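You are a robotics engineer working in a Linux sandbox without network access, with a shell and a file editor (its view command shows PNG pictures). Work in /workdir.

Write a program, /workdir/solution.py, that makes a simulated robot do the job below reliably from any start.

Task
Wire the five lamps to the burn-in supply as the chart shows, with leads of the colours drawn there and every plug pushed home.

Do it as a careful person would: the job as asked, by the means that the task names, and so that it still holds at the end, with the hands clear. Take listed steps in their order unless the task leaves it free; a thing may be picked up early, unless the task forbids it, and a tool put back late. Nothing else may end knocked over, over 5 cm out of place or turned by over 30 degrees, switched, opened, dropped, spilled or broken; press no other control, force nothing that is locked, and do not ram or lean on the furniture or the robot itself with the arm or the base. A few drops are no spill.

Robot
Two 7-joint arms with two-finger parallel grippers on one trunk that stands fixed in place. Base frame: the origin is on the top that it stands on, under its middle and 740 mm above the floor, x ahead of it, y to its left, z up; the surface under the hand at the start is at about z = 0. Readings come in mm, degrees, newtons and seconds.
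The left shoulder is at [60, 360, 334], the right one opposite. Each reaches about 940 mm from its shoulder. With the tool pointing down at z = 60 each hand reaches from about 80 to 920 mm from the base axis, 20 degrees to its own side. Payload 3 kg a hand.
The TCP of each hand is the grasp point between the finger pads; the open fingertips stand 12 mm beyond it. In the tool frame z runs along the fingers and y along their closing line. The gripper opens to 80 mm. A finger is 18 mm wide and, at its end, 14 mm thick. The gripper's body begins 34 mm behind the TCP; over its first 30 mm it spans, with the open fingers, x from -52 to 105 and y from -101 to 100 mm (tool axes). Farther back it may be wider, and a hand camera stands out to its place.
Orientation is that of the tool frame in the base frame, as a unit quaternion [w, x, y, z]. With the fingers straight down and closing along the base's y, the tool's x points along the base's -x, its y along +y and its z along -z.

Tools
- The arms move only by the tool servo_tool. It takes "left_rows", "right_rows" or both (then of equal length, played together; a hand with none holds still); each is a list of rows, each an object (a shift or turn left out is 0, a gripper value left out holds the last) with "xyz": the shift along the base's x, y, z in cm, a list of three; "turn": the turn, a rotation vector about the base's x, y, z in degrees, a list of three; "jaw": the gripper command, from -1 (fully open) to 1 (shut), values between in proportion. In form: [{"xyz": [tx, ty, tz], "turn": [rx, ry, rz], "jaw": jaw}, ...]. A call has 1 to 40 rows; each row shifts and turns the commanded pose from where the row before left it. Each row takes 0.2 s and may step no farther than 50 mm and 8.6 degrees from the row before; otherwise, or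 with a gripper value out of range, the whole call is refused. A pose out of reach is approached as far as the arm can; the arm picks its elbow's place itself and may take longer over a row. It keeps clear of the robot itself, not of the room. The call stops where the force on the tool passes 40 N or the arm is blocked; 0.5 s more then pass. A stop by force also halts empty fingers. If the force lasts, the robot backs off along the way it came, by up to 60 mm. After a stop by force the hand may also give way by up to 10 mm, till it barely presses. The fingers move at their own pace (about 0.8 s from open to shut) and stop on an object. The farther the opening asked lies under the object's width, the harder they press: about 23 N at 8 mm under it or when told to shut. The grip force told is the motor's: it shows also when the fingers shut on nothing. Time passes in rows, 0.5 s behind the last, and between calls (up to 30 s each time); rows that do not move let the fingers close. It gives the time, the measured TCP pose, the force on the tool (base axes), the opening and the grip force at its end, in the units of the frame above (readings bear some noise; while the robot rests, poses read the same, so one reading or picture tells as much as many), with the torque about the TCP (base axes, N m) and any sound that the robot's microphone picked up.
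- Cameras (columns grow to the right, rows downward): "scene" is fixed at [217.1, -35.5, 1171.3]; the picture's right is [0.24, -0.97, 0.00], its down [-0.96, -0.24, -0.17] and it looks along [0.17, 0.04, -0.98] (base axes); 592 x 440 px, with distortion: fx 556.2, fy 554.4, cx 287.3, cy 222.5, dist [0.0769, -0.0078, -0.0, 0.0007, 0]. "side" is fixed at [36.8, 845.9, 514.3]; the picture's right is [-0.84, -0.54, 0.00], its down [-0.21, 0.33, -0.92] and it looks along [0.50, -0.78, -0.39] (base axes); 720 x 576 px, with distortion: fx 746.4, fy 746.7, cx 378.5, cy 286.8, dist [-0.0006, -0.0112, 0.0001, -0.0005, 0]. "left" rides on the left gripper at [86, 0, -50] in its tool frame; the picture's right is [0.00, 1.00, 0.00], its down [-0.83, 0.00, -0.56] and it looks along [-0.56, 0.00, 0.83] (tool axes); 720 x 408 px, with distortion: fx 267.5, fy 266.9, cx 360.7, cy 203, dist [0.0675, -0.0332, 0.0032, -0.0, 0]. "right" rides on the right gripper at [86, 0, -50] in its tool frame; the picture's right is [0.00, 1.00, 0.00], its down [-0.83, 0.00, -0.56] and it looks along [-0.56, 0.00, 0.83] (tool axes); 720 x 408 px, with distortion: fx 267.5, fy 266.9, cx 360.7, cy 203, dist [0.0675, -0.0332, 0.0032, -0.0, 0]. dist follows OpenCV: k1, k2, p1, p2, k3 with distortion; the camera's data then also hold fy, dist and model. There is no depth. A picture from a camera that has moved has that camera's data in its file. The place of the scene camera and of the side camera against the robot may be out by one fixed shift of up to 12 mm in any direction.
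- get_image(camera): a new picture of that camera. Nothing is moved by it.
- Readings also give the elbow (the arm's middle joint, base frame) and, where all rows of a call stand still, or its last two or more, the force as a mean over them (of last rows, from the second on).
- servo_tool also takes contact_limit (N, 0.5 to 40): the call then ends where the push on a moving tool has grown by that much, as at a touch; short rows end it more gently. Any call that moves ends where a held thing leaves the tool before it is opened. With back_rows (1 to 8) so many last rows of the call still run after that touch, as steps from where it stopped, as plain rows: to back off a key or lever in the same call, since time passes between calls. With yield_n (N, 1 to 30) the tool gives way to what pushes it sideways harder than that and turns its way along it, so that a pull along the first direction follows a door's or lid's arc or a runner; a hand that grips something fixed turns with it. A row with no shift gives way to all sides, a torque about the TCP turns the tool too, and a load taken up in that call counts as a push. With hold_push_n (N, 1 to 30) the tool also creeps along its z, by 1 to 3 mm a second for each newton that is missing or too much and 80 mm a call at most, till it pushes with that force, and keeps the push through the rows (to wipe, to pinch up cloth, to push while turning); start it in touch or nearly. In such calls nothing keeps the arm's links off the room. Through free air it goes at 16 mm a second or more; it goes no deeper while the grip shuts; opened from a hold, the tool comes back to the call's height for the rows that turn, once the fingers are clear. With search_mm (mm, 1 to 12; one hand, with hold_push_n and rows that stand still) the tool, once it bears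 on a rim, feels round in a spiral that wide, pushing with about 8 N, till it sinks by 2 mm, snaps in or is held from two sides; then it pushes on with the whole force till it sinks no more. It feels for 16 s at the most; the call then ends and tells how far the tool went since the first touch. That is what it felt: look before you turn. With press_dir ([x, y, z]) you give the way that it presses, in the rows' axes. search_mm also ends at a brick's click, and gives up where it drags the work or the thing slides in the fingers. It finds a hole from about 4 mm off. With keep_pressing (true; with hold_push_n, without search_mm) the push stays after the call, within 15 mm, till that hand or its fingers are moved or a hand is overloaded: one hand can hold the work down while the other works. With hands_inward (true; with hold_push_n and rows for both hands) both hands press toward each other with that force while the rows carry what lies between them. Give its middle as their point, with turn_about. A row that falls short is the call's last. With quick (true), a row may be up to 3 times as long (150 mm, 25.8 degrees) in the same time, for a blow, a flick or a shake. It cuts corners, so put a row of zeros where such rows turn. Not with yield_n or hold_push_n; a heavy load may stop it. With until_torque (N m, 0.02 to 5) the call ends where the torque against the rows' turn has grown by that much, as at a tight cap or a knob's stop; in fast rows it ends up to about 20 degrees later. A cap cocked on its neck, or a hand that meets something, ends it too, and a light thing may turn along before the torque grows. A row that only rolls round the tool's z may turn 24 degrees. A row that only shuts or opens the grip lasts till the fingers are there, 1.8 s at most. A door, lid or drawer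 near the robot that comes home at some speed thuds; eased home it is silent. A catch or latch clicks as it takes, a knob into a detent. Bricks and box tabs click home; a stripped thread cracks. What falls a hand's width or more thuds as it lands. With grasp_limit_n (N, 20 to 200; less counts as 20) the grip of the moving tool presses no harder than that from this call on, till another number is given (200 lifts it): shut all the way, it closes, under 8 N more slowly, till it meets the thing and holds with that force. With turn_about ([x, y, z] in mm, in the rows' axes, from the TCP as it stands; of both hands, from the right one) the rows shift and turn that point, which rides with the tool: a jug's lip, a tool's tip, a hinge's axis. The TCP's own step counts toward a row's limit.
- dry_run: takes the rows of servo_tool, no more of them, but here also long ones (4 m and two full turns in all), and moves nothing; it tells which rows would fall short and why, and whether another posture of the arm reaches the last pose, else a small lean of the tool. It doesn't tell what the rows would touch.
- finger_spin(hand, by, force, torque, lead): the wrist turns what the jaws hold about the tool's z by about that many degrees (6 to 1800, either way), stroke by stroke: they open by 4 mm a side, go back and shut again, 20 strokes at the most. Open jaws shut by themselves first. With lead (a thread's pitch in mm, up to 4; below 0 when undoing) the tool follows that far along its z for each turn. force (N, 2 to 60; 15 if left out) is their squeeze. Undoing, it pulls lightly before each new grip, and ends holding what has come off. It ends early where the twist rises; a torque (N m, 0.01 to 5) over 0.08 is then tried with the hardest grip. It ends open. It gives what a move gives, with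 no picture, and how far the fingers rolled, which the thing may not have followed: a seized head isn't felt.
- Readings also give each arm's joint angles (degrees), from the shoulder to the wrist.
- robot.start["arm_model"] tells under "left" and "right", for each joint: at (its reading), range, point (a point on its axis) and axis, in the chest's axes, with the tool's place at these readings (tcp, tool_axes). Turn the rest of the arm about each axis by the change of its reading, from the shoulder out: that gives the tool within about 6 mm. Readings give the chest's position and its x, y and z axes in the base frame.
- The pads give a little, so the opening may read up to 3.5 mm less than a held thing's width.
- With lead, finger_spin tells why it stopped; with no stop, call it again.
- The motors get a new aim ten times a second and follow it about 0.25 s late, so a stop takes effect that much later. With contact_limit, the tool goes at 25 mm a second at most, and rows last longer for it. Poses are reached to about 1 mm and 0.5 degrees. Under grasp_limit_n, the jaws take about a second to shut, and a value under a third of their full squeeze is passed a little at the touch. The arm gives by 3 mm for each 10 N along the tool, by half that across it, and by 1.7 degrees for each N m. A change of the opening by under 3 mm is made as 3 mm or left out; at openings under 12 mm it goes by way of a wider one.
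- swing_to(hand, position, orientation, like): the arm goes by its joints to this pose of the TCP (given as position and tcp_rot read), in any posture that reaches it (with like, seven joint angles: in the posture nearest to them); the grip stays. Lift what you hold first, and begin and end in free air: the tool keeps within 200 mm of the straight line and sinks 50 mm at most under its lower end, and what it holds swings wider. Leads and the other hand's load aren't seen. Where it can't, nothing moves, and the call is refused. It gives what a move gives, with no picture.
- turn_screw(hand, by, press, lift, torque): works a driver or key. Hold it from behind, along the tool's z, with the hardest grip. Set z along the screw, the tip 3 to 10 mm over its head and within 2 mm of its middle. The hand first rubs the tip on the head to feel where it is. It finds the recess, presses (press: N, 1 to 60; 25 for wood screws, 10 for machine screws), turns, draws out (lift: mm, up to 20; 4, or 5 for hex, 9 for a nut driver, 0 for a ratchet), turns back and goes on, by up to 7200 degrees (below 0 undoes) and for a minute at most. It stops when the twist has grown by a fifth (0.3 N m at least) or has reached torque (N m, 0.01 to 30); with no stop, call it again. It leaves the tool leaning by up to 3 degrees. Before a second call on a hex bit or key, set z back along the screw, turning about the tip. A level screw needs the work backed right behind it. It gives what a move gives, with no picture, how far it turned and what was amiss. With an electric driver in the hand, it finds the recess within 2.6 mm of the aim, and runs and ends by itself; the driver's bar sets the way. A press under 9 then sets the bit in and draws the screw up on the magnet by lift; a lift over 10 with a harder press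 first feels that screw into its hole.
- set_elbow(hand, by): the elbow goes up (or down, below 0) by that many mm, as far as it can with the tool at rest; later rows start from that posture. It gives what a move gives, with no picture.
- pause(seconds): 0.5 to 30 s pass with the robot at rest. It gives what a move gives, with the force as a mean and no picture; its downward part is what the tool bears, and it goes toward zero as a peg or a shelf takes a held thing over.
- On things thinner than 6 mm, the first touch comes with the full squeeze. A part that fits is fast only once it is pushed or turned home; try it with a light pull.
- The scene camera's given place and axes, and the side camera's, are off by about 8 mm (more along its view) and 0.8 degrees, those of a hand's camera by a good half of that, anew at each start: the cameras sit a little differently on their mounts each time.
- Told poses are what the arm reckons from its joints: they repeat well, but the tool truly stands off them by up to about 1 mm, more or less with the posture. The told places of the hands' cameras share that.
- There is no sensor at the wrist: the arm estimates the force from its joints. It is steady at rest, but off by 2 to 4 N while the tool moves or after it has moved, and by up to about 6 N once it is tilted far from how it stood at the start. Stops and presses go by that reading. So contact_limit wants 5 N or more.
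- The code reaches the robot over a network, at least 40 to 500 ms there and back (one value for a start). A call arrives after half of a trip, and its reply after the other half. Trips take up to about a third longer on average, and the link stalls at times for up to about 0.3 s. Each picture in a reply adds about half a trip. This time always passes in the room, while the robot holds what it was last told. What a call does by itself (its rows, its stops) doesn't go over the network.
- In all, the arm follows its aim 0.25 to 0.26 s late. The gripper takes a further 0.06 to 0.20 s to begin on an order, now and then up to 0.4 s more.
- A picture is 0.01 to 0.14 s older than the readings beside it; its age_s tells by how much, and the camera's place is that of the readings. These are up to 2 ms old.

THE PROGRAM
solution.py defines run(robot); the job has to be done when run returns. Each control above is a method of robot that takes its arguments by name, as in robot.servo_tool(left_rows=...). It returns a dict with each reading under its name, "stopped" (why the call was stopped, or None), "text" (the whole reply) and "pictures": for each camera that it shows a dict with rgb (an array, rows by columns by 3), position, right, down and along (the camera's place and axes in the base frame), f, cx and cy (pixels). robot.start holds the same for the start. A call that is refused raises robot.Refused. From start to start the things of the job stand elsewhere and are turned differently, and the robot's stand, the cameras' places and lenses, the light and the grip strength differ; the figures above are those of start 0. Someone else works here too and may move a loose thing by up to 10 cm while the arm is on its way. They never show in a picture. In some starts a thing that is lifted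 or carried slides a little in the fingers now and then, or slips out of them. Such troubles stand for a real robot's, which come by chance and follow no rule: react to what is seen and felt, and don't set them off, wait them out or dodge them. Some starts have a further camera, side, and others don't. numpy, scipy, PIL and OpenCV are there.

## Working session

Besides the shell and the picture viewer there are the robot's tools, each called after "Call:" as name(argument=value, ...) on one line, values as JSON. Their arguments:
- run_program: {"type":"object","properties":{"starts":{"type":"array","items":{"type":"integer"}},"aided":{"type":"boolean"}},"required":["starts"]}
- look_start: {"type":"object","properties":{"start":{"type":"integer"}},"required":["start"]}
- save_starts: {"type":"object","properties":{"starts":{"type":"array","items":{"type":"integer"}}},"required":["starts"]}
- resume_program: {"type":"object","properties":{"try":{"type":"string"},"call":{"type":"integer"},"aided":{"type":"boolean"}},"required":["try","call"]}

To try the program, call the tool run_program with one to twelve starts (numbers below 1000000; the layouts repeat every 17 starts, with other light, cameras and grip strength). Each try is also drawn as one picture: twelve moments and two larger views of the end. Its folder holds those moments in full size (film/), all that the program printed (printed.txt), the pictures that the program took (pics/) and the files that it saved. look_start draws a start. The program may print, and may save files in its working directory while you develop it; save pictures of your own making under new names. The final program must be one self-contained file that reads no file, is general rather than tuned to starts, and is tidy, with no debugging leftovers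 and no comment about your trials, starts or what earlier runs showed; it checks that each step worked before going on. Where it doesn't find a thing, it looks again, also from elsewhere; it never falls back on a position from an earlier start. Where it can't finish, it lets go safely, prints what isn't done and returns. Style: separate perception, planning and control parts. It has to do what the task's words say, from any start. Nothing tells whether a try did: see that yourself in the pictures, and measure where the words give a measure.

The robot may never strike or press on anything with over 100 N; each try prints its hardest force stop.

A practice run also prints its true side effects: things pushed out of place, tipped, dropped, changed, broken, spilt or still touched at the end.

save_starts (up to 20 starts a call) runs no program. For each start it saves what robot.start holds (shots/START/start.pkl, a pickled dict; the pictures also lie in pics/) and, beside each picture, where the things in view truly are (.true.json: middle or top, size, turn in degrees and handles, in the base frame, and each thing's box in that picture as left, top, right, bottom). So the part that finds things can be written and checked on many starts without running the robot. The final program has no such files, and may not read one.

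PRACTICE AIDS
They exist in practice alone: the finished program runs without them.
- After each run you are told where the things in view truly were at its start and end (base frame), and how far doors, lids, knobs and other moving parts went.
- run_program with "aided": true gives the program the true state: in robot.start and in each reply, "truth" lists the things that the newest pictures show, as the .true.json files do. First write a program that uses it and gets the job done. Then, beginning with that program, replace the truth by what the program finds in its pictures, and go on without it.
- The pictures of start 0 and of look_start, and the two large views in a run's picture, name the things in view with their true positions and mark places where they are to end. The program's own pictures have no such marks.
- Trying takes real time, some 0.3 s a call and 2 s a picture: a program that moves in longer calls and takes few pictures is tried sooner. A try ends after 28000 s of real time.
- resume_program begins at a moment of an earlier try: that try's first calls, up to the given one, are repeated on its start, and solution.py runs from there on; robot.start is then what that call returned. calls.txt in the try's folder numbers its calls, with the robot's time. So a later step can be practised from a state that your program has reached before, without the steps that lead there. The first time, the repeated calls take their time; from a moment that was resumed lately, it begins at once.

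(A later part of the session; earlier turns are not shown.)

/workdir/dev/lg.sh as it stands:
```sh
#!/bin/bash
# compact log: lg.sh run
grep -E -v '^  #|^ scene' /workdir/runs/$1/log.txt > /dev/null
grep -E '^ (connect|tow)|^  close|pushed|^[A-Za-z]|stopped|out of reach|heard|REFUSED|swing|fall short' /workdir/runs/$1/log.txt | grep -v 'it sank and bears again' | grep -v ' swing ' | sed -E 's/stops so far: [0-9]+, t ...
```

Call:
run_program(starts=[43,45,48,49,50,51,52,53,54,55,56,57], aided=true)

```text
start 43: the program ran to its end; ended at 1784 s after 484 calls; force stops 1, the hardest at 44 N; side effects: none; picture: runs/027_start43/film.png
truly, at the start (base frame, mm): red lead middle [311.0, 131.0, 3.0]; red plug middle [429.0, 106.0, 7.0], turned -112.0 degrees; red plug middle [412.0, 66.0, 7.0], turned -112.0 degrees; blue lead middle [253.0, 204.0, 3.0]; blue plug middle [369.0, 231.0, 7.0], turned -87.0 degrees; blue plug middle [372.0, 188.0, 7.0], turned -90.0 degrees; green lead middle [429.0, -466.0, 3.0]; green plug middle [525.0, -466.0, 7.0], turned -68.0 degrees; green plug middle [542.0, -506.0, 7.0], turned -68.0 degrees; black lead middle [252.0, 275.0, 3.0]; black plug middle [366.0, 313.0, 7.0], turned -82.0 degrees; black plug middle [372.0, 270.0, 7.0], turned -82.0 degrees; orange lead middle [329.0, -526.0, 3.0]; orange plug middle [444.0, -489.0, 7.0], turned -83.0 degrees; orange plug middle [449.0, -533.0, 7.0], turned -83.0 degrees; wiring chart middle [636.0, 228.0, 133.0], turned -81.0 degrees
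truly, at the end (base frame, mm): red lead middle [284.0, -97.0, 45.0]; red plug middle [396.0, -85.0, 98.0], turned 90.0 degrees; red plug middle [316.0, -20.0, 40.0], turned -90.0 degrees; blue lead middle [264.0, -15.0, 38.0]; blue plug middle [396.0, -20.0, 98.0], turned -180.0 degrees; blue plug middle [316.0, -85.0, 40.0], turned -90.0 degrees; green lead middle [267.0, -209.0, 56.0]; green plug middle [316.0, -150.0, 40.0], turned -90.0 degrees; green plug middle [396.0, -280.0, 98.0], turned -145.0 degrees; black lead middle [272.0, -132.0, 54.0]; black plug middle [316.0, -215.0, 40.0], turned -90.0 degrees; black plug middle [396.0, -150.0, 98.0], turned -61.0 degrees; orange lead middle [343.0, -230.0, 75.0]; orange plug middle [316.0, -280.0, 40.0], turned -90.0 degrees; orange plug middle [396.0, -215.0, 98.0], turned 90.0 degrees
REGRIP
UNPLUG green supply
inspect 0 [0.74, 1.0, 1.0, 1.0, 1.0, 0.72, 0.68, 1.0, 1.0, 1.0]
done in 16
real time 982 cpu 54

start 45: the program ran to its end; ended at 1101 s after 322 calls; force stops 0; side effects: none; picture: runs/027_start45/film.png
truly, at the start (base frame, mm): red lead middle [257.0, 167.0, 4.0]; red plug middle [361.0, 226.0, 7.0], turned -74.0 degrees; red plug middle [373.0, 184.0, 7.0], turned -74.0 degrees; blue lead middle [168.0, 155.0, 3.0]; blue plug middle [279.0, 199.0, 7.0], turned -79.0 degrees; blue plug middle [288.0, 155.0, 7.0], turned -79.0 degrees; green lead middle [314.0, -265.0, 4.0]; green plug middle [421.0, -290.0, 7.0], turned -123.0 degrees; green plug middle [420.0, -336.0, 7.0], turned -119.0 degrees; black lead middle [355.0, 253.0, 3.0]; black plug middle [448.0, 278.0, 7.0], turned -53.0 degrees; black plug middle [475.0, 243.0, 7.0], turned -53.0 degrees;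 orange lead middle [372.0, -308.0, 3.0]; orange plug middle [483.0, -355.0, 7.0], turned -124.0 degrees; orange plug middle [458.0, -391.0, 7.0], turned -123.0 degrees; wiring chart middle [636.0, 306.0, 133.0], turned -86.0 degrees
truly, at the end (base frame, mm): red lead middle [257.0, 14.0, 38.0]; red plug middle [316.0, 80.0, 40.0], turned -90.0 degrees; red plug middle [396.0, 15.0, 98.0], turned -90.0 degrees; blue lead middle [278.0, 92.0, 42.0]; blue plug middle [316.0, 15.0, 40.0], turned -90.0 degrees; blue plug middle [396.0, 80.0, 98.0], turned -90.0 degrees; green lead middle [268.0, -145.0, 43.0]; green plug middle [396.0, -180.0, 98.0], turned -90.0 degrees; green plug middle [316.0, -50.0, 40.0], turned -90.0 degrees; black lead middle [302.0, -31.0, 39.0]; black plug middle [316.0, -115.0, 40.0], turned -91.0 degrees; black plug middle [396.0, -50.0, 97.0], turned -91.0 degrees; orange lead middle [298.0, -199.0, 38.0]; orange plug middle [315.0, -180.0, 41.0], turned -90.0 degrees; orange plug middle [396.0, -115.0, 98.0], turned 90.0 degrees
inspect 0 [1.0, 1.0, 1.0, 1.0, 1.0, 0.57, 1.0, 0.96, 1.0, 1.0]
done in 10
real time 615 cpu 31

start 48: the program ran to its end; ended at 1524 s after 480 calls; force stops 0; side effects: none; picture: runs/027_start48/film.png
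truly, at the start (base frame, mm): red lead middle [335.0, 313.0, 3.0]; red plug middle [445.0, 264.0, 7.0], turned -125.0 degrees; red plug middle [420.0, 228.0, 7.0], turned -125.0 degrees; blue lead middle [408.0, 245.0, 5.0]; blue plug middle [518.0, 285.0, 7.0], turned -78.0 degrees; blue plug middle [527.0, 242.0, 7.0], turned -78.0 degrees; green lead middle [477.0, -282.0, 3.0]; green plug middle [596.0, -264.0, 7.0], turned -92.0 degrees; green plug middle [595.0, -308.0, 7.0], turned -92.0 degrees; black lead middle [283.0, 386.0, 4.0]; black plug middle [371.0, 468.0, 7.0], turned -58.0 degrees; black plug middle [395.0, 429.0, 7.0], turned -57.0 degrees; orange lead middle [322.0, -424.0, 3.0]; orange plug middle [426.0, -362.0, 7.0], turned -70.0 degrees; orange plug middle [441.0, -403.0, 7.0], turned -70.0 degrees; wiring chart middle [671.0, 431.0, 133.0], turned -92.0 degrees
truly, at the end (base frame, mm): red lead middle [326.0, 51.0, 55.0]; red plug middle [366.0, 130.0, 40.0], turned -90.0 degrees; red plug middle [446.0, 65.0, 98.0], turned 90.0 degrees; blue lead middle [309.0, 97.0, 41.0]; blue plug middle [366.0, 65.0, 40.0], turned -92.0 degrees; blue plug middle [446.0, 130.0, 98.0], turned -90.0 degrees; green lead middle [323.0, -96.0, 42.0]; green plug middle [446.0, -130.0, 98.0], turned -90.0 degrees; green plug middle [366.0, 0.0, 40.0], turned -89.0 degrees; black lead middle [353.0, -90.0, 46.0]; black plug middle [366.0, -65.0, 40.0], turned -90.0 degrees; black plug middle [446.0, 0.0, 98.0], turned -90.0 degrees; orange lead middle [335.0, -143.0, 41.0]; orange plug middle [366.0, -130.0, 40.0], turned -90.0 degrees; orange plug middle [446.0, -65.0, 98.0], turned 90.0 degrees
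MISSED black True
UNPLUG black supply
inspect 0 [1.0, 1.0, 0.44, 0.95, 1.0, 1.0, 0.77, 0.49, 1.0, 1.0]
done in 16
real time 806 cpu 54

start 49: the program ran to its end; ended at 1460 s after 430 calls; force stops 0; side effects: none; picture: runs/027_start49/film.png
truly, at the start (base frame, mm): red lead middle [282.0, 126.0, 4.0]; red plug middle [406.0, 101.0, 7.0], turned -113.0 degrees; red plug middle [374.0, 59.0, 7.0], turned -107.0 degrees; blue lead middle [262.0, 157.0, 3.0]; blue plug middle [378.0, 189.0, 7.0], turned -86.0 degrees; blue plug middle [381.0, 144.0, 7.0], turned -87.0 degrees; green lead middle [386.0, -461.0, 4.0]; green plug middle [493.0, -421.0, 7.0], turned -73.0 degrees; green plug middle [506.0, -463.0, 7.0], turned -73.0 degrees; black lead middle [288.0, 360.0, 3.0]; black plug middle [408.0, 356.0, 7.0], turned -103.0 degrees; black plug middle [398.0, 313.0, 7.0], turned -103.0 degrees; orange lead middle [305.0, -431.0, 3.0]; orange plug middle [425.0, -434.0, 7.0], turned -102.0 degrees; orange plug middle [416.0, -477.0, 7.0], turned -102.0 degrees; wiring chart middle [553.0, 274.0, 133.0], turned -93.0 degrees
truly, at the end (base frame, mm): red lead middle [288.0, -13.0, 43.0]; red plug middle [316.0, -20.0, 40.0], turned 90.0 degrees; red plug middle [396.0, -85.0, 98.0], turned -90.0 degrees; blue lead middle [267.0, -13.0, 34.0]; blue plug middle [316.0, -85.0, 40.0], turned -90.0 degrees; blue plug middle [396.0, -20.0, 98.0], turned 90.0 degrees; green lead middle [287.0, -168.0, 53.0]; green plug middle [396.0, -280.0, 98.0], turned -90.0 degrees; green plug middle [316.0, -150.0, 40.0], turned -90.0 degrees; black lead middle [273.0, -137.0, 34.0]; black plug middle [316.0, -215.0, 40.0], turned -90.0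 degrees; black plug middle [396.0, -150.0, 98.0], turned 90.0 degrees; orange lead middle [268.0, -215.0, 33.0]; orange plug middle [396.0, -215.0, 98.0], turned -90.0 degrees; orange plug middle [315.0, -280.0, 40.0], turned -89.0 degrees
MISSED orange False
inspect 0 [0.34, 1.0, 0.44, 1.0, 1.0, 1.0, 1.0, 1.0, 1.0, 1.0]
done in 15
real time 829 cpu 52

start 50: the program ran to its end; ended at 1085 s after 349 calls; force stops 0; side effects: none; picture: runs/027_start50/film.png
truly, at the start (base frame, mm): red lead middle [258.0, 314.0, 4.0]; red plug middle [378.0, 321.0, 7.0], turned -95.0 degrees; red plug middle [373.0, 277.0, 7.0], turned -97.0 degrees; blue lead middle [270.0, 358.0, 4.0]; blue plug middle [377.0, 402.0, 7.0], turned -80.0 degrees; blue plug middle [394.0, 364.0, 7.0], turned -84.0 degrees; green lead middle [460.0, -145.0, 6.0]; green plug middle [584.0, -142.0, 7.0], turned -118.0 degrees; green plug middle [563.0, -181.0, 7.0], turned -118.0 degrees; black lead middle [325.0, 491.0, 3.0]; black plug middle [442.0, 516.0, 7.0], turned -89.0 degrees; black plug middle [443.0, 472.0, 7.0], turned -89.0 degrees; orange lead middle [372.0, -175.0, 3.0]; orange plug middle [496.0, -186.0, 7.0], turned -120.0 degrees; orange plug middle [474.0, -224.0, 7.0], turned -120.0 degrees; wiring chart middle [658.0, 514.0, 133.0], turned -79.0 degrees
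truly, at the end (base frame, mm): red lead middle [343.0, 188.0, 40.0]; red plug middle [366.0, 180.0, 40.0], turned 90.0 degrees; red plug middle [446.0, 115.0, 98.0], turned 90.0 degrees; blue lead middle [321.0, 184.0, 64.0]; blue plug middle [446.0, 180.0, 98.0], turned 91.0 degrees; blue plug middle [366.0, 115.0, 40.0], turned -90.0 degrees; green lead middle [315.0, -42.0, 49.0]; green plug middle [446.0, -80.0, 98.0], turned 90.0 degrees; green plug middle [366.0, 50.0, 41.0], turned -90.0 degrees; black lead middle [323.0, 54.0, 44.0]; black plug middle [366.0, -15.0, 40.0], turned -90.0 degrees; black plug middle [446.0, 50.0, 98.0], turned -89.0 degrees; orange lead middle [325.0, -9.0, 49.0]; orange plug middle [445.0, -15.0, 97.0], turned 90.0 degrees; orange plug middle [365.0, -80.0, 40.0], turned -91.0 degrees
inspect 0 [0.57, 0.19, 1.0, 1.0, 1.0, 0.65, 1.0, 1.0, 1.0, 1.0]
done in 11
real time 620 cpu 32

start 51: the program ran to its end; ended at 968 s after 324 calls; force stops 0; side effects: none; picture: runs/027_start51/film.png
truly, at the start (base frame, mm): red lead middle [230.0, 157.0, 3.0]; red plug middle [345.0, 193.0, 7.0], turned -83.0 degrees; red plug middle [350.0, 149.0, 7.0], turned -83.0 degrees; blue lead middle [259.0, 241.0, 3.0]; blue plug middle [354.0, 315.0, 7.0], turned -62.0 degrees; blue plug middle [374.0, 276.0, 7.0], turned -62.0 degrees; green lead middle [352.0, -315.0, 3.0]; green plug middle [469.0, -289.0, 7.0], turned -88.0 degrees; green plug middle [471.0, -333.0, 7.0], turned -88.0 degrees; black lead middle [357.0, 345.0, 3.0]; black plug middle [458.0, 375.0, 7.0], turned -61.0 degrees; black plug middle [479.0, 336.0, 7.0], turned -61.0 degrees; orange lead middle [349.0, -501.0, 3.0]; orange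 plug middle [433.0, -415.0, 7.0], turned -55.0 degrees; orange plug middle [458.0, -451.0, 7.0], turned -55.0 degrees; wiring chart middle [676.0, 331.0, 133.0], turned -82.0 degrees
truly, at the end (base frame, mm): red lead middle [316.0, 21.0, 37.0]; red plug middle [366.0, 80.0, 40.0], turned -90.0 degrees; red plug middle [446.0, 15.0, 98.0], turned 89.0 degrees; blue lead middle [311.0, 87.0, 38.0]; blue plug middle [446.0, 80.0, 98.0], turned -90.0 degrees; blue plug middle [366.0, 15.0, 40.0], turned -91.0 degrees; green lead middle [312.0, -146.0, 38.0]; green plug middle [446.0, -180.0, 98.0], turned 90.0 degrees; green plug middle [366.0, -50.0, 40.0], turned -90.0 degrees; black lead middle [335.0, -37.0, 53.0]; black plug middle [366.0, -115.0, 40.0], turned -90.0 degrees; black plug middle [446.0, -50.0, 98.0], turned -90.0 degrees; orange lead middle [346.0, -195.0, 37.0]; orange plug middle [366.0, -180.0, 40.0], turned -90.0 degrees; orange plug middle [446.0, -115.0, 98.0], turned 90.0 degrees
inspect 0 [1.0, 1.0, 1.0, 1.0, 1.0, 1.0, 0.7, 1.0, 1.0, 1.0]
done in 10
real time 539 cpu 24

start 52: the program ran to its end; ended at 1108 s after 360 calls; force stops 0; side effects: none; picture: runs/027_start52/film.png
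truly, at the start (base frame, mm): red lead middle [338.0, 140.0, 3.0]; red plug middle [441.0, 202.0, 7.0], turned -70.0 degrees; red plug middle [457.0, 160.0, 7.0], turned -70.0 degrees; blue lead middle [284.0, 329.0, 3.0]; blue plug middle [402.0, 310.0, 7.0], turned -110.0 degrees; blue plug middle [387.0, 268.0, 7.0], turned -110.0 degrees; green lead middle [449.0, -272.0, 3.0]; green plug middle [572.0, -262.0, 7.0], turned -109.0 degrees; green plug middle [558.0, -304.0, 7.0], turned -109.0 degrees; black lead middle [310.0, 426.0, 3.0]; black plug middle [430.0, 439.0, 7.0], turned -94.0 degrees; black plug middle [426.0, 395.0, 7.0], turned -94.0 degrees; orange lead middle [311.0, -394.0, 3.0]; orange plug middle [431.0, -395.0, 7.0], turned -101.0 degrees; orange plug middle [423.0, -439.0, 7.0], turned -101.0 degrees; wiring chart middle [670.0, 254.0, 133.0], turned -79.0 degrees
truly, at the end (base frame, mm): red lead middle [322.0, 2.0, 41.0]; red plug middle [446.0, 15.0, 98.0], turned 90.0 degrees; red plug middle [366.0, 80.0, 40.0], turned -90.0 degrees; blue lead middle [315.0, 82.0, 37.0]; blue plug middle [446.0, 80.0, 98.0], turned 80.0 degrees; blue plug middle [366.0, 15.0, 40.0], turned -90.0 degrees; green lead middle [320.0, -137.0, 43.0]; green plug middle [446.0, -180.0, 98.0], turned -90.0 degrees; green plug middle [366.0, -50.0, 40.0], turned -90.0 degrees; black lead middle [315.0, -40.0, 42.0]; black plug middle [366.0, -115.0, 40.0], turned -90.0 degrees; black plug middle [446.0, -50.0, 98.0], turned 90.0 degrees; orange lead middle [336.0, -191.0, 39.0]; orange plug middle [366.0, -180.0, 40.0], turned -90.0 degrees; orange plug middle [446.0, -115.0, 98.0], turned 89.0 degrees
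FAILED lay green
inspect 0 [1.0, 0.62, 1.0, 1.0, 0.64, 1.0, 1.0, 1.0, 1.0, 0.64]
done in 12
real time 622 cpu 31

start 53: the program ran to its end; ended at 1374 s after 397 calls; force stops 0; side effects: none; picture: runs/027_start53/film.png
truly, at the start (base frame, mm): red lead middle [364.0, 205.0, 4.0]; red plug middle [478.0, 152.0, 7.0], turned -126.0 degrees; red plug middle [441.0, 120.0, 7.0], turned -120.0 degrees; blue lead middle [336.0, 246.0, 3.0]; blue plug middle [457.0, 246.0, 7.0], turned -103.0 degrees; blue plug middle [447.0, 203.0, 7.0], turned -102.0 degrees; green lead middle [287.0, -396.0, 3.0]; green plug middle [390.0, -333.0, 7.0], turned -69.0 degrees; green plug middle [405.0, -375.0, 7.0], turned -69.0 degrees; black lead middle [361.0, 330.0, 3.0]; black plug middle [470.0, 379.0, 7.0], turned -76.0 degrees; black plug middle [482.0, 337.0, 7.0], turned -76.0 degrees; orange lead middle [458.0, -387.0, 5.0]; orange plug middle [566.0, -431.0, 7.0], turned -123.0 degrees; orange plug middle [542.0, -467.0, 7.0], turned -124.0 degrees; wiring chart middle [651.0, 360.0, 133.0], turned -85.0 degrees
truly, at the end (base frame, mm): red lead middle [341.0, 30.0, 41.0]; red plug middle [446.0, -35.0, 98.0], turned -90.0 degrees; red plug middle [366.0, 30.0, 40.0], turned 90.0 degrees; blue lead middle [321.0, 41.0, 53.0]; blue plug middle [366.0, -35.0, 40.0], turned -90.0 degrees; blue plug middle [446.0, 30.0, 98.0], turned -90.0 degrees; green lead middle [334.0, -135.0, 47.0]; green plug middle [446.0, -230.0, 98.0], turned 90.0 degrees; green plug middle [366.0, -100.0, 40.0], turned 85.0 degrees; black lead middle [310.0, -111.0, 33.0]; black plug middle [366.0, -165.0, 40.0], turned -90.0 degrees; black plug middle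 [446.0, -100.0, 98.0], turned 90.0 degrees; orange lead middle [337.0, -241.0, 38.0]; orange plug middle [366.0, -230.0, 40.0], turned -90.0 degrees; orange plug middle [446.0, -165.0, 98.0], turned -86.0 degrees
inspect 0 [0.63, 1.0, 0.72, 1.0, 1.0, 1.0, 1.0, 1.0, 1.0, 1.0]
done in 14
real time 739 cpu 50

start 54: the program ran to its end; ended at 1386 s after 432 calls; force stops 1, the hardest at 40 N; side effects: none; picture: runs/027_start54/film.png
truly, at the start (base frame, mm): red lead middle [343.0, 215.0, 3.0]; red plug middle [463.0, 217.0, 7.0], turned -100.0 degrees; red plug middle [456.0, 174.0, 7.0], turned -100.0 degrees; blue lead middle [276.0, 349.0, 4.0]; blue plug middle [391.0, 314.0, 7.0], turned -115.0 degrees; blue plug middle [370.0, 275.0, 7.0], turned -118.0 degrees; green lead middle [296.0, -266.0, 3.0]; green plug middle [415.0, -283.0, 7.0], turned -108.0 degrees; green plug middle [401.0, -324.0, 7.0], turned -108.0 degrees; black lead middle [266.0, 380.0, 6.0]; black plug middle [373.0, 432.0, 7.0], turned -75.0 degrees; black plug middle [389.0, 380.0, 7.0], turned -84.0 degrees; orange lead middle [401.0, -374.0, 3.0]; orange plug middle [521.0, -364.0, 7.0], turned -96.0 degrees; orange plug middle [516.0, -408.0, 7.0], turned -96.0 degrees; wiring chart middle [659.0, 351.0, 133.0], turned -79.0 degrees
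truly, at the end (base frame, mm): red lead middle [322.0, 2.0, 58.0]; red plug middle [366.0, 80.0, 40.0], turned -90.0 degrees; red plug middle [446.0, 15.0, 98.0], turned 90.0 degrees; blue lead middle [323.0, 76.0, 38.0]; blue plug middle [446.0, 80.0, 98.0], turned 88.0 degrees; blue plug middle [366.0, 15.0, 40.0], turned 74.0 degrees; green lead middle [323.0, -130.0, 58.0]; green plug middle [366.0, -50.0, 40.0], turned -91.0 degrees; green plug middle [446.0, -180.0, 98.0], turned 14.0 degrees; black lead middle [316.0, -50.0, 76.0]; black plug middle [366.0, -115.0, 40.0], turned -89.0 degrees; black plug middle [446.0, -50.0, 98.0], turned 90.0 degrees; orange lead middle [343.0, -196.0, 39.0]; orange plug middle [366.0, -180.0, 40.0], turned -90.0 degrees; orange plug middle [446.0, -115.0, 98.0], turned 90.0 degrees
UNPLUG black supply
inspect 0 [1.0, 1.0, 0.65, 0.9, 1.0, 1.0, 0.92, 1.0, 1.0, 1.0]
done in 14
real time 756 cpu 40

start 55: the program ran to its end; ended at 1291 s after 360 calls; force stops 0; side effects: none; picture: runs/027_start55/film.png
truly, at the start (base frame, mm): red lead middle [217.0, 60.0, 3.0]; red plug middle [327.0, 107.0, 7.0], turned -77.0 degrees; red plug middle [337.0, 64.0, 7.0], turned -77.0 degrees; blue lead middle [410.0, 280.0, 3.0]; blue plug middle [524.0, 318.0, 7.0], turned -82.0 degrees; blue plug middle [530.0, 274.0, 7.0], turned -82.0 degrees; green lead middle [373.0, -335.0, 4.0]; green plug middle [472.0, -268.0, 7.0], turned -60.0 degrees; green plug middle [489.0, -303.0, 7.0], turned -68.0 degrees; black lead middle [399.0, 497.0, 3.0]; black plug middle [510.0, 452.0, 7.0], turned -123.0 degrees; black plug middle [486.0, 415.0, 7.0], turned -123.0 degrees; orange lead middle [318.0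, -392.0, 4.0]; orange plug middle [440.0, -396.0, 7.0], turned -99.0 degrees; orange plug middle [427.0, -443.0, 7.0], turned -105.0 degrees; wiring chart middle [701.0, 305.0, 133.0], turned -86.0 degrees
truly, at the end (base frame, mm): red lead middle [315.0, 32.0, 32.0]; red plug middle [365.0, 80.0, 39.0], turned 90.0 degrees; red plug middle [446.0, 15.0, 98.0], turned -90.0 degrees; blue lead middle [322.0, 82.0, 37.0]; blue plug middle [445.0, 80.0, 99.0], turned 62.0 degrees; blue plug middle [366.0, 15.0, 40.0], turned -90.0 degrees; green lead middle [340.0, -134.0, 44.0]; green plug middle [298.0, -185.0, 19.0], turned 53.0 degrees; green plug middle [328.0, -58.0, 14.0], turned -80.0 degrees; black lead middle [306.0, -46.0, 30.0]; black plug middle [366.0, -115.0, 40.0], turned -90.0 degrees; black plug middle [429.0, -69.0, 77.0], turned 74.0 degrees; orange lead middle [337.0, -155.0, 48.0]; orange plug middle [446.0, -115.0, 98.0], turned 81.0 degrees; orange plug middle [366.0, -180.0, 40.0], turned -90.0 degrees
UNPLUG green supply
inspect 1 [1.0, 0.63, 1.0, 1.0, 0.99, 0.29, 0.81, 1.0]
Not done: no way was found to take the remaining leads. Leads not known to be wired: green black
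real time 753 cpu 60

start 56: the program ran to its end; ended at 1140 s after 343 calls; force stops 0; side effects: none; picture: runs/027_start56/film.png
truly, at the start (base frame, mm): red lead middle [237.0, 158.0, 3.0]; red plug middle [337.0, 224.0, 7.0], turned -67.0 degrees; red plug middle [354.0, 184.0, 7.0], turned -67.0 degrees; blue lead middle [280.0, 302.0, 3.0]; blue plug middle [399.0, 314.0, 7.0], turned -95.0 degrees; blue plug middle [396.0, 270.0, 7.0], turned -95.0 degrees; green lead middle [325.0, -279.0, 3.0]; green plug middle [447.0, -266.0, 7.0], turned -106.0 degrees; green plug middle [435.0, -308.0, 7.0], turned -107.0 degrees; black lead middle [293.0, 432.0, 3.0]; black plug middle [413.0, 443.0, 7.0], turned -95.0 degrees; black plug middle [409.0, 400.0, 7.0], turned -95.0 degrees; orange lead middle [306.0, -379.0, 3.0]; orange plug middle [426.0, -387.0, 7.0], turned -104.0 degrees; orange plug middle [415.0, -430.0, 7.0], turned -104.0 degrees; wiring chart middle [597.0, 272.0, 133.0], turned -82.0 degrees
truly, at the end (base frame, mm): red lead middle [265.0, 20.0, 35.0]; red plug middle [316.0, 80.0, 40.0], turned -90.0 degrees; red plug middle [396.0, 15.0, 98.0], turned 92.0 degrees; blue lead middle [270.0, 88.0, 36.0]; blue plug middle [396.0, 80.0, 98.0], turned 90.0 degrees; blue plug middle [316.0, 15.0, 40.0], turned -90.0 degrees; green lead middle [262.0, -145.0, 38.0]; green plug middle [396.0, -180.0, 98.0], turned 90.0 degrees; green plug middle [316.0, -50.0, 40.0], turned -90.0 degrees; black lead middle [265.0, -41.0, 38.0]; black plug middle [316.0, -115.0, 40.0], turned -90.0 degrees; black plug middle [395.0, -50.0, 97.0], turned 89.0 degrees; orange lead middle [289.0, -194.0, 40.0]; orange plug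 middle [316.0, -180.0, 40.0], turned -90.0 degrees; orange plug middle [396.0, -115.0, 98.0], turned 90.0 degrees
inspect 0 [1.0, 1.0, 1.0, 1.0, 1.0, 0.98, 0.52, 1.0, 1.0, 1.0]
done in 11
real time 624 cpu 31

start 57: the program ran to its end; ended at 1022 s after 320 calls; force stops 0; side effects: none; picture: runs/027_start57/film.png
truly, at the start (base frame, mm): red lead middle [341.0, 216.0, 3.0]; red plug middle [464.0, 216.0, 7.0], turned -108.0 degrees; red plug middle [450.0, 174.0, 7.0], turned -108.0 degrees; blue lead middle [251.0, 250.0, 3.0]; blue plug middle [371.0, 256.0, 7.0], turned -98.0 degrees; blue plug middle [365.0, 212.0, 7.0], turned -98.0 degrees; green lead middle [307.0, -332.0, 3.0]; green plug middle [416.0, -281.0, 7.0], turned -76.0 degrees; green plug middle [426.0, -324.0, 7.0], turned -76.0 degrees; black lead middle [293.0, 391.0, 3.0]; black plug middle [404.0, 439.0, 7.0], turned -77.0 degrees; black plug middle [413.0, 396.0, 7.0], turned -77.0 degrees; orange lead middle [347.0, -446.0, 3.0]; orange plug middle [452.0, -386.0, 7.0], turned -70.0 degrees; orange plug middle [466.0, -427.0, 7.0], turned -70.0 degrees; wiring chart middle [670.0, 373.0, 133.0], turned -95.0 degrees
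truly, at the end (base frame, mm): red lead middle [319.0, 17.0, 36.0]; red plug middle [366.0, 80.0, 40.0], turned -91.0 degrees; red plug middle [446.0, 15.0, 98.0], turned 90.0 degrees; blue lead middle [321.0, 93.0, 37.0]; blue plug middle [366.0, 15.0, 41.0], turned -90.0 degrees; blue plug middle [446.0, 80.0, 98.0], turned 90.0 degrees; green lead middle [322.0, -140.0, 45.0]; green plug middle [446.0, -180.0, 98.0], turned 98.0 degrees; green plug middle [366.0, -50.0, 40.0], turned -90.0 degrees; black lead middle [319.0, -40.0, 34.0]; black plug middle [366.0, -115.0, 40.0], turned -90.0 degrees; black plug middle [446.0, -50.0, 98.0], turned 89.0 degrees; orange lead middle [342.0, -195.0, 39.0]; orange plug middle [366.0, -180.0, 40.0], turned -90.0 degrees; orange plug middle [446.0, -115.0, 98.0], turned 90.0 degrees
inspect 0 [1.0, 1.0, 0.72, 0.81, 1.0, 1.0, 1.0, 1.0, 1.0, 1.0]
done in 10
real time 559 cpu 23
```

```bash
cd /workdir; cp -r src dev/src_rev8; dev/lg.sh 027_start55 200 | grep -v "^ close '" | grep -v 'heard: *a snap' | tail -50
```

```text
 tow 'red', 'right', ([265.4, 91.2, 13. ]), yaw=11.0), cost=1.4, yaw=11.0, ahead=49.0) ([200., 150., 7.]), yaw=90)
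 #40 servo r t=103 p=[265.2, 93.9, 12.6] w=28.1 j=[-58, -48, 130, 129, 69, 38, 7] stopped in row 5 (right hand): the force on the tool changed by as much as was asked; the commanded pose now lies on t
 #44 set_e r t=133 p=[199.4, -119.7, 390.3] w=2.3 j=[44, -54, 12, 154, 10, 80, -41] right hand out of reach, approached as far as the arm can: row 1
 connect 'red', 'right', ([210.5, 158.3, 14.5]), yaw=194.3), cost=0.4, yaw=-165.6) supply [ 225.9 -238.7 7. ]
 #67 set_e r t=242 p=[280.6, -238.5, 438.9] w=14.0 j=[16, -58, 8, 149, 7, 89, 20] right hand out of reach, approached as far as the arm can: row 1
 #73 servo r t=284 p=[366.3, 80.1, 41.7] w=13.0 j=[29, 32, 24, 127, -27, 27, 74] heard: snap
 pushed again 0
 pushed red right [ 1.7 0.3 -5.8] 1
 connect 'blue', 'left', ([528. , 274.9, 14.5]), yaw=7.0), cost=0.4, yaw=7.0) supply [401.4 350.6 7. ]
 #93 set_e l t=352 p=[457.7, 350.1, 441.0] w=12.7 j=[-19, -31, 17, 131, 8, 79, -6] left hand out of reach, approached as far as the arm can: row 1
 pushed blue left [ 1.9 -0.9 1.1] 1
 connect 'blue', 'left', ([379.1, 331.5, 14.5]), yaw=71.2), cost=0.5, yaw=71.2) lamp None
 pushed blue left [ 1. -0.7 0.5] 1
 connect 'red', 'left', ([ 232.2, -187.9, 14.5]), yaw=-106.0), cost=0.7, yaw=-106.0) lamp None
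 pushed red left [ 0.4 -0.5 -0.6] 1
 connect 'black', 'left', ([507.2, 453.4, 14.5]), yaw=-32.6), cost=0.3, yaw=-32.6) supply [172.3 180.3 7. ]
 #165 set_e l t=617 p=[228.2, 180.5, 440.4] w=13.0 j=[41, -59, 4, 149, 3, 90, 43] left hand out of reach, approached as far as the arm can: row 1
 pushed black left [ 1.7 -0.5 0.6] 1
 tow 'green', 'right', ([ 393.4, -343.4, 13. ]), yaw=21.6), cost=1.9, yaw=21.6, ahead=97.0) ([ 500., -450., 7.]), yaw=30)
 #186 servo r t=693 p=[394.1, -345.2, 12.3] w=27.6 j=[-27, 22, 15, 157, -67, 6, 28] stopped in row 6 (right hand): the force on the tool changed by as much as was asked; the commanded pose now lies on
 #190 set_e r t=722 p=[320.3, -553.2, 342.3] w=2.9 j=[-37, -42, 0, 155, 0, 67, -67] right hand out of reach, approached as far as the arm can: row 1
 connect 'green', 'right', ([ 498.4, -445.8, 14.5]), yaw=33.2), cost=0.3, yaw=33.2) supply [ 371.7 -387.9 7. ]
 #211 set_e r t=804 p=[426.9, -388.1, 440.7] w=13.3 j=[-27, -37, 18, 136, 11, 80, -15] right hand out of reach, approached as far as the arm can: row 1
 pushed green right [0.9 0. 1.1] 1
 connect 'black', 'right', ([164.1, 149.2, 14.5]), yaw=102.2), cost=0.9, yaw=102.2) lamp None
 pushed black right [0.8 0.5 1. ] 1
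 connect 'orange', 'right', ([ 413.8, -399.6, 14.5]), yaw=-56.0), cost=1.0, yaw=-56.0) supply [ 401.1 -514.1 7. ]
 #260 set_e r t=980 p=[456.3, -513.4, 440.2] w=13.0 j=[-27, -25, 5, 128, 2, 76, -23] right hand out of reach, approached as far as the arm can: row 1
 pushed orange right [1.3 0.2 0.5] 1
 connect 'orange', 'right', ([ 370.3, -381. , 14.5]), yaw=-39.7), cost=1.2, yaw=-39.7) lamp None
 pushed again 0
 #290 servo r t=1097 p=[444.8, -115.1, 103.1] w=13.0 j=[-67, -39, 109, 144, 66, 35, -11] heard: snap
 pushed again -7
 pushed orange right [ 1. 0.4 -2.4] 1
UNPLUG green supply
 #322 servo r t=1186 p=[336.2, -50.4, 49.0] w=12.7 j=[-62, -36, 122, 146, 68, 32, 1] heard: pop
 #324 servo r t=1194 p=[334.6, -50.4, 159.1] w=12.7 j=[-32, -30, 86, 150, 47, 43, 15] heard: pop stopped in row 4 (right hand): the force on the tool changed by as much as was asked; the commanded pos
 #325 servo r t=1200 p=[334.1, -49.4, 28.7] w=12.7 j=[-68, -36, 129, 145, 70, 29, 0] stopped in row 4 (right hand): the force on the tool changed by as much as was asked; the commanded pose now lies o
inspect 1 [1.0, 0.6, 1.0, 1.0, 0.9, 0.2, 0.8, 1.0]
Not done: no way was found to take the remaining leads. Leads not known to be wired: green black
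real time 753 cpu 60
```

```bash
cd /workdir/dev; cat maps.py; cat replay.py; cat t17.py; grep -c "^ scene" ../runs/027_start55/log.txt
```

```text
# maps.py run [first last cols scale]: top-down photo mosaics of the surveys of a run
from lib import *; from shots import *; import sys,re
run=sys.argv[1]; L=load(run); log=open(f'/workdir/runs/{run}/log.txt').read().split('\n')
sv=[];cur=[];notes=[]
for l in log:
    m=re.search(r'shot(\d+)',l)
    if m and 'survey' in L[int(m[1])]['by']: cur.append(L[int(m[1])])
    if l.startswith(' scene'): sv.append([cur,[]]); cur=[]
    if sv and l.startswith((' connect',' tow')): sv[-1][1].append(l)
a,b=(int(sys.argv[2]),int(sys.argv[3])) if len(sys.argv)>3 else (0,99)
cols=int(sys.argv[4]) if len(sys.argv)>4 else 3; st=float(sys.argv[5]) if len(sys.argv)>5 else 2.0
xs=np.arange(640,50,-st); ys=np.arange(600,-640,-st); G=grid([0,0,5],heading(0),heading(90),xs,ys); ims=[]
px=lambda p:(int((600-p[1])/st),int((640-p[0])/st))
for k,(shots,notes) in list(enumerate(sv))[a:b]:
    im=np.zeros(G.shape,np.float32); best=np.full(G.shape[:2],1e9)
    for s in shots:
        v=View(s['pic']); d=np.linalg.norm((G-v.position)[...,:2]*[.5,1],axis=-1); d[~(v.shows(G)&(v.project(G)[...,1]<v.finger_row))]=1e9
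        c=v.sample(G); c*=np.array([170,160,135])/np.median(c[d<1e8],axis=0)
        im[d<best]=c[d<best]; best=np.minimum(best,d)
    im=np.clip(im,0,255).astype(np.uint8); t=str(k)
    for n in notes:
        A=[np.array(x.replace(',',' ').split(),float) for x in re.findall(r'\[([-0-9., ]+)\]',n)]
        t+=' '+n.split()[0]+' '+' '.join(re.findall(r"'(\w+)'",n)[:2]); cv2.circle(im,px(A[0]),9,(255,255,0),1)
        if 'None' not in n[-6:]: cv2.drawMarker(im,px(A[-1]),(255,0,255),0,12,1)
    cv2.putText(im,t,(4,14),0,.5,(0,255,255),1); ims.append(im)
save('a.png',tile(ims,cols))
from lib import *; from shots import *; import re
np.set_printoptions(precision=1, suppress=True, legacy="1.25")
def replay(run):
    """-> plan, mounts, L, scenes: list of (shots, plugged)"""
    L=load(run); log=open(f'/workdir/runs/{run}/log.txt').read().split('\n')
    v=View([s for s in L if 'study_chart' in s['by']][-1]['pic']); chart=find_chart(v); wiring=read_chart(v,chart)
    sup=find_supply(View([s for s in L if 'find_supply' in s['by']][-1]['pic'])); mounts={};sups={}
    for h in HANDS: mounts[h],sups[h]=calibrate([s['pic'] for s in L if 'calibrate' in s['by'] and s['cam']==h],sup)
    plan=Planner(sups,chart,wiring); sv=[];cur=[];pl=[]
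    for l in log:
        m=re.search(r'shot(\d+)',l)
        if m and 'survey' in L[int(m[1])]['by']: cur.append(L[int(m[1])])
        if l.startswith(' scene'): sv.append((cur,list(pl))); cur=[]
        if l.startswith('   pushed ') and l.endswith(('snap',' 1')):
            c=l.split()[1]; pl.append((c,'lamp' if (c,'supply') in pl else 'supply'))
    def scene(k):
        shots,plan.plugged=sv[k][0],list(sv[k][1]); maps=[]
        for s in shots:
            h=s['cam']; p=np.array(s['state'][h+'_position'])
            _,lo,hi=min(plan.lookouts(h,True,True),key=lambda t:np.linalg.norm(t[0].xyz-p))
            maps.append(TableMap(View(s['pic'],mounts[h]),lo,hi,1.5,plan.solids()))
        return Scene(maps,plan.supply)
    return plan,mounts,L,scene,len(sv)
def fmt(h): return f"{h.colour} {h.hand} {h.pose.xyz} yaw {h.pose.yaw:.0f} p {h.pose.pitch} op {h.opening} cost {h.cost:.1f} ahead {h.ahead:.0f}"
from lib import *; from shots import *; import sys
L=load(sys.argv[1]); ims=[]
for k in map(int,sys.argv[2].split(',')):
    a=L[k]['pic']['rgb'][::-1,::-1].copy(); cv2.putText(a,f"{k} #{L[k]['n']}",(2,14),0,.5,(0,255,255)); ims.append(a)
save('a.png',tile(ims,2))
15
```

```bash
cd /workdir/dev; python3 maps.py 027_start55 9 15 2 1.7; grep "^ scene" ../runs/027_start55/log.txt | tail -6
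```

```text
 scene [('orange', 415.0, -401.0, -56, 0.87, 67), ('green', 345.0, -288.0, -54, 0.84, 19), ('orange', 358.0, -325.0, -92, 0.81, 67)]
 scene [('orange', 372.0, -382.0, -40, 0.88, 29), ('orange', 306.0, -325.0, 131, 0.77, 15)]
 scene []
 scene []
 scene [('green', 330.0, -59.0, 30, 0.83, 3)]
 scene [('green', 330.0, -58.0, 30, 0.83, 3)]
```

View /workdir/dev/v/a.png

```text
The path /workdir/dev/v/a.png does not exist. Please provide a valid path.
```

```bash
cd /workdir/dev; cat shots.py; ls /workdir/v | head
```

```text
import pickle,cv2,numpy as np
def load(run):
    L=pickle.load(open(f'/workdir/runs/{run}/shots.pkl','rb'))
    for s in L: s['pic']['rgb']=cv2.imdecode(s['pic'].pop('png'),1)
    return L
def tile(ims,cols):
    H=max(i.shape[0] for i in ims);W=max(i.shape[1] for i in ims)
    ims=[cv2.copyMakeBorder(i,0,H-i.shape[0],0,W-i.shape[1],0) for i in ims]
    while len(ims)%cols: ims.append(ims[0]*0)
    return np.vstack([np.hstack(ims[i:i+cols]) for i in range(0,len(ims),cols)])
def save(f,im): cv2.imwrite('/workdir/v/'+f,np.clip(im,0,255).astype(np.uint8)[...,::-1])
RUNS=[f'006_start{i}' for i in (1,2,3,4,5,8,9,10,11,14,15,16)]
a.png
b.png
m0.png
m1.png
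m2.png
```

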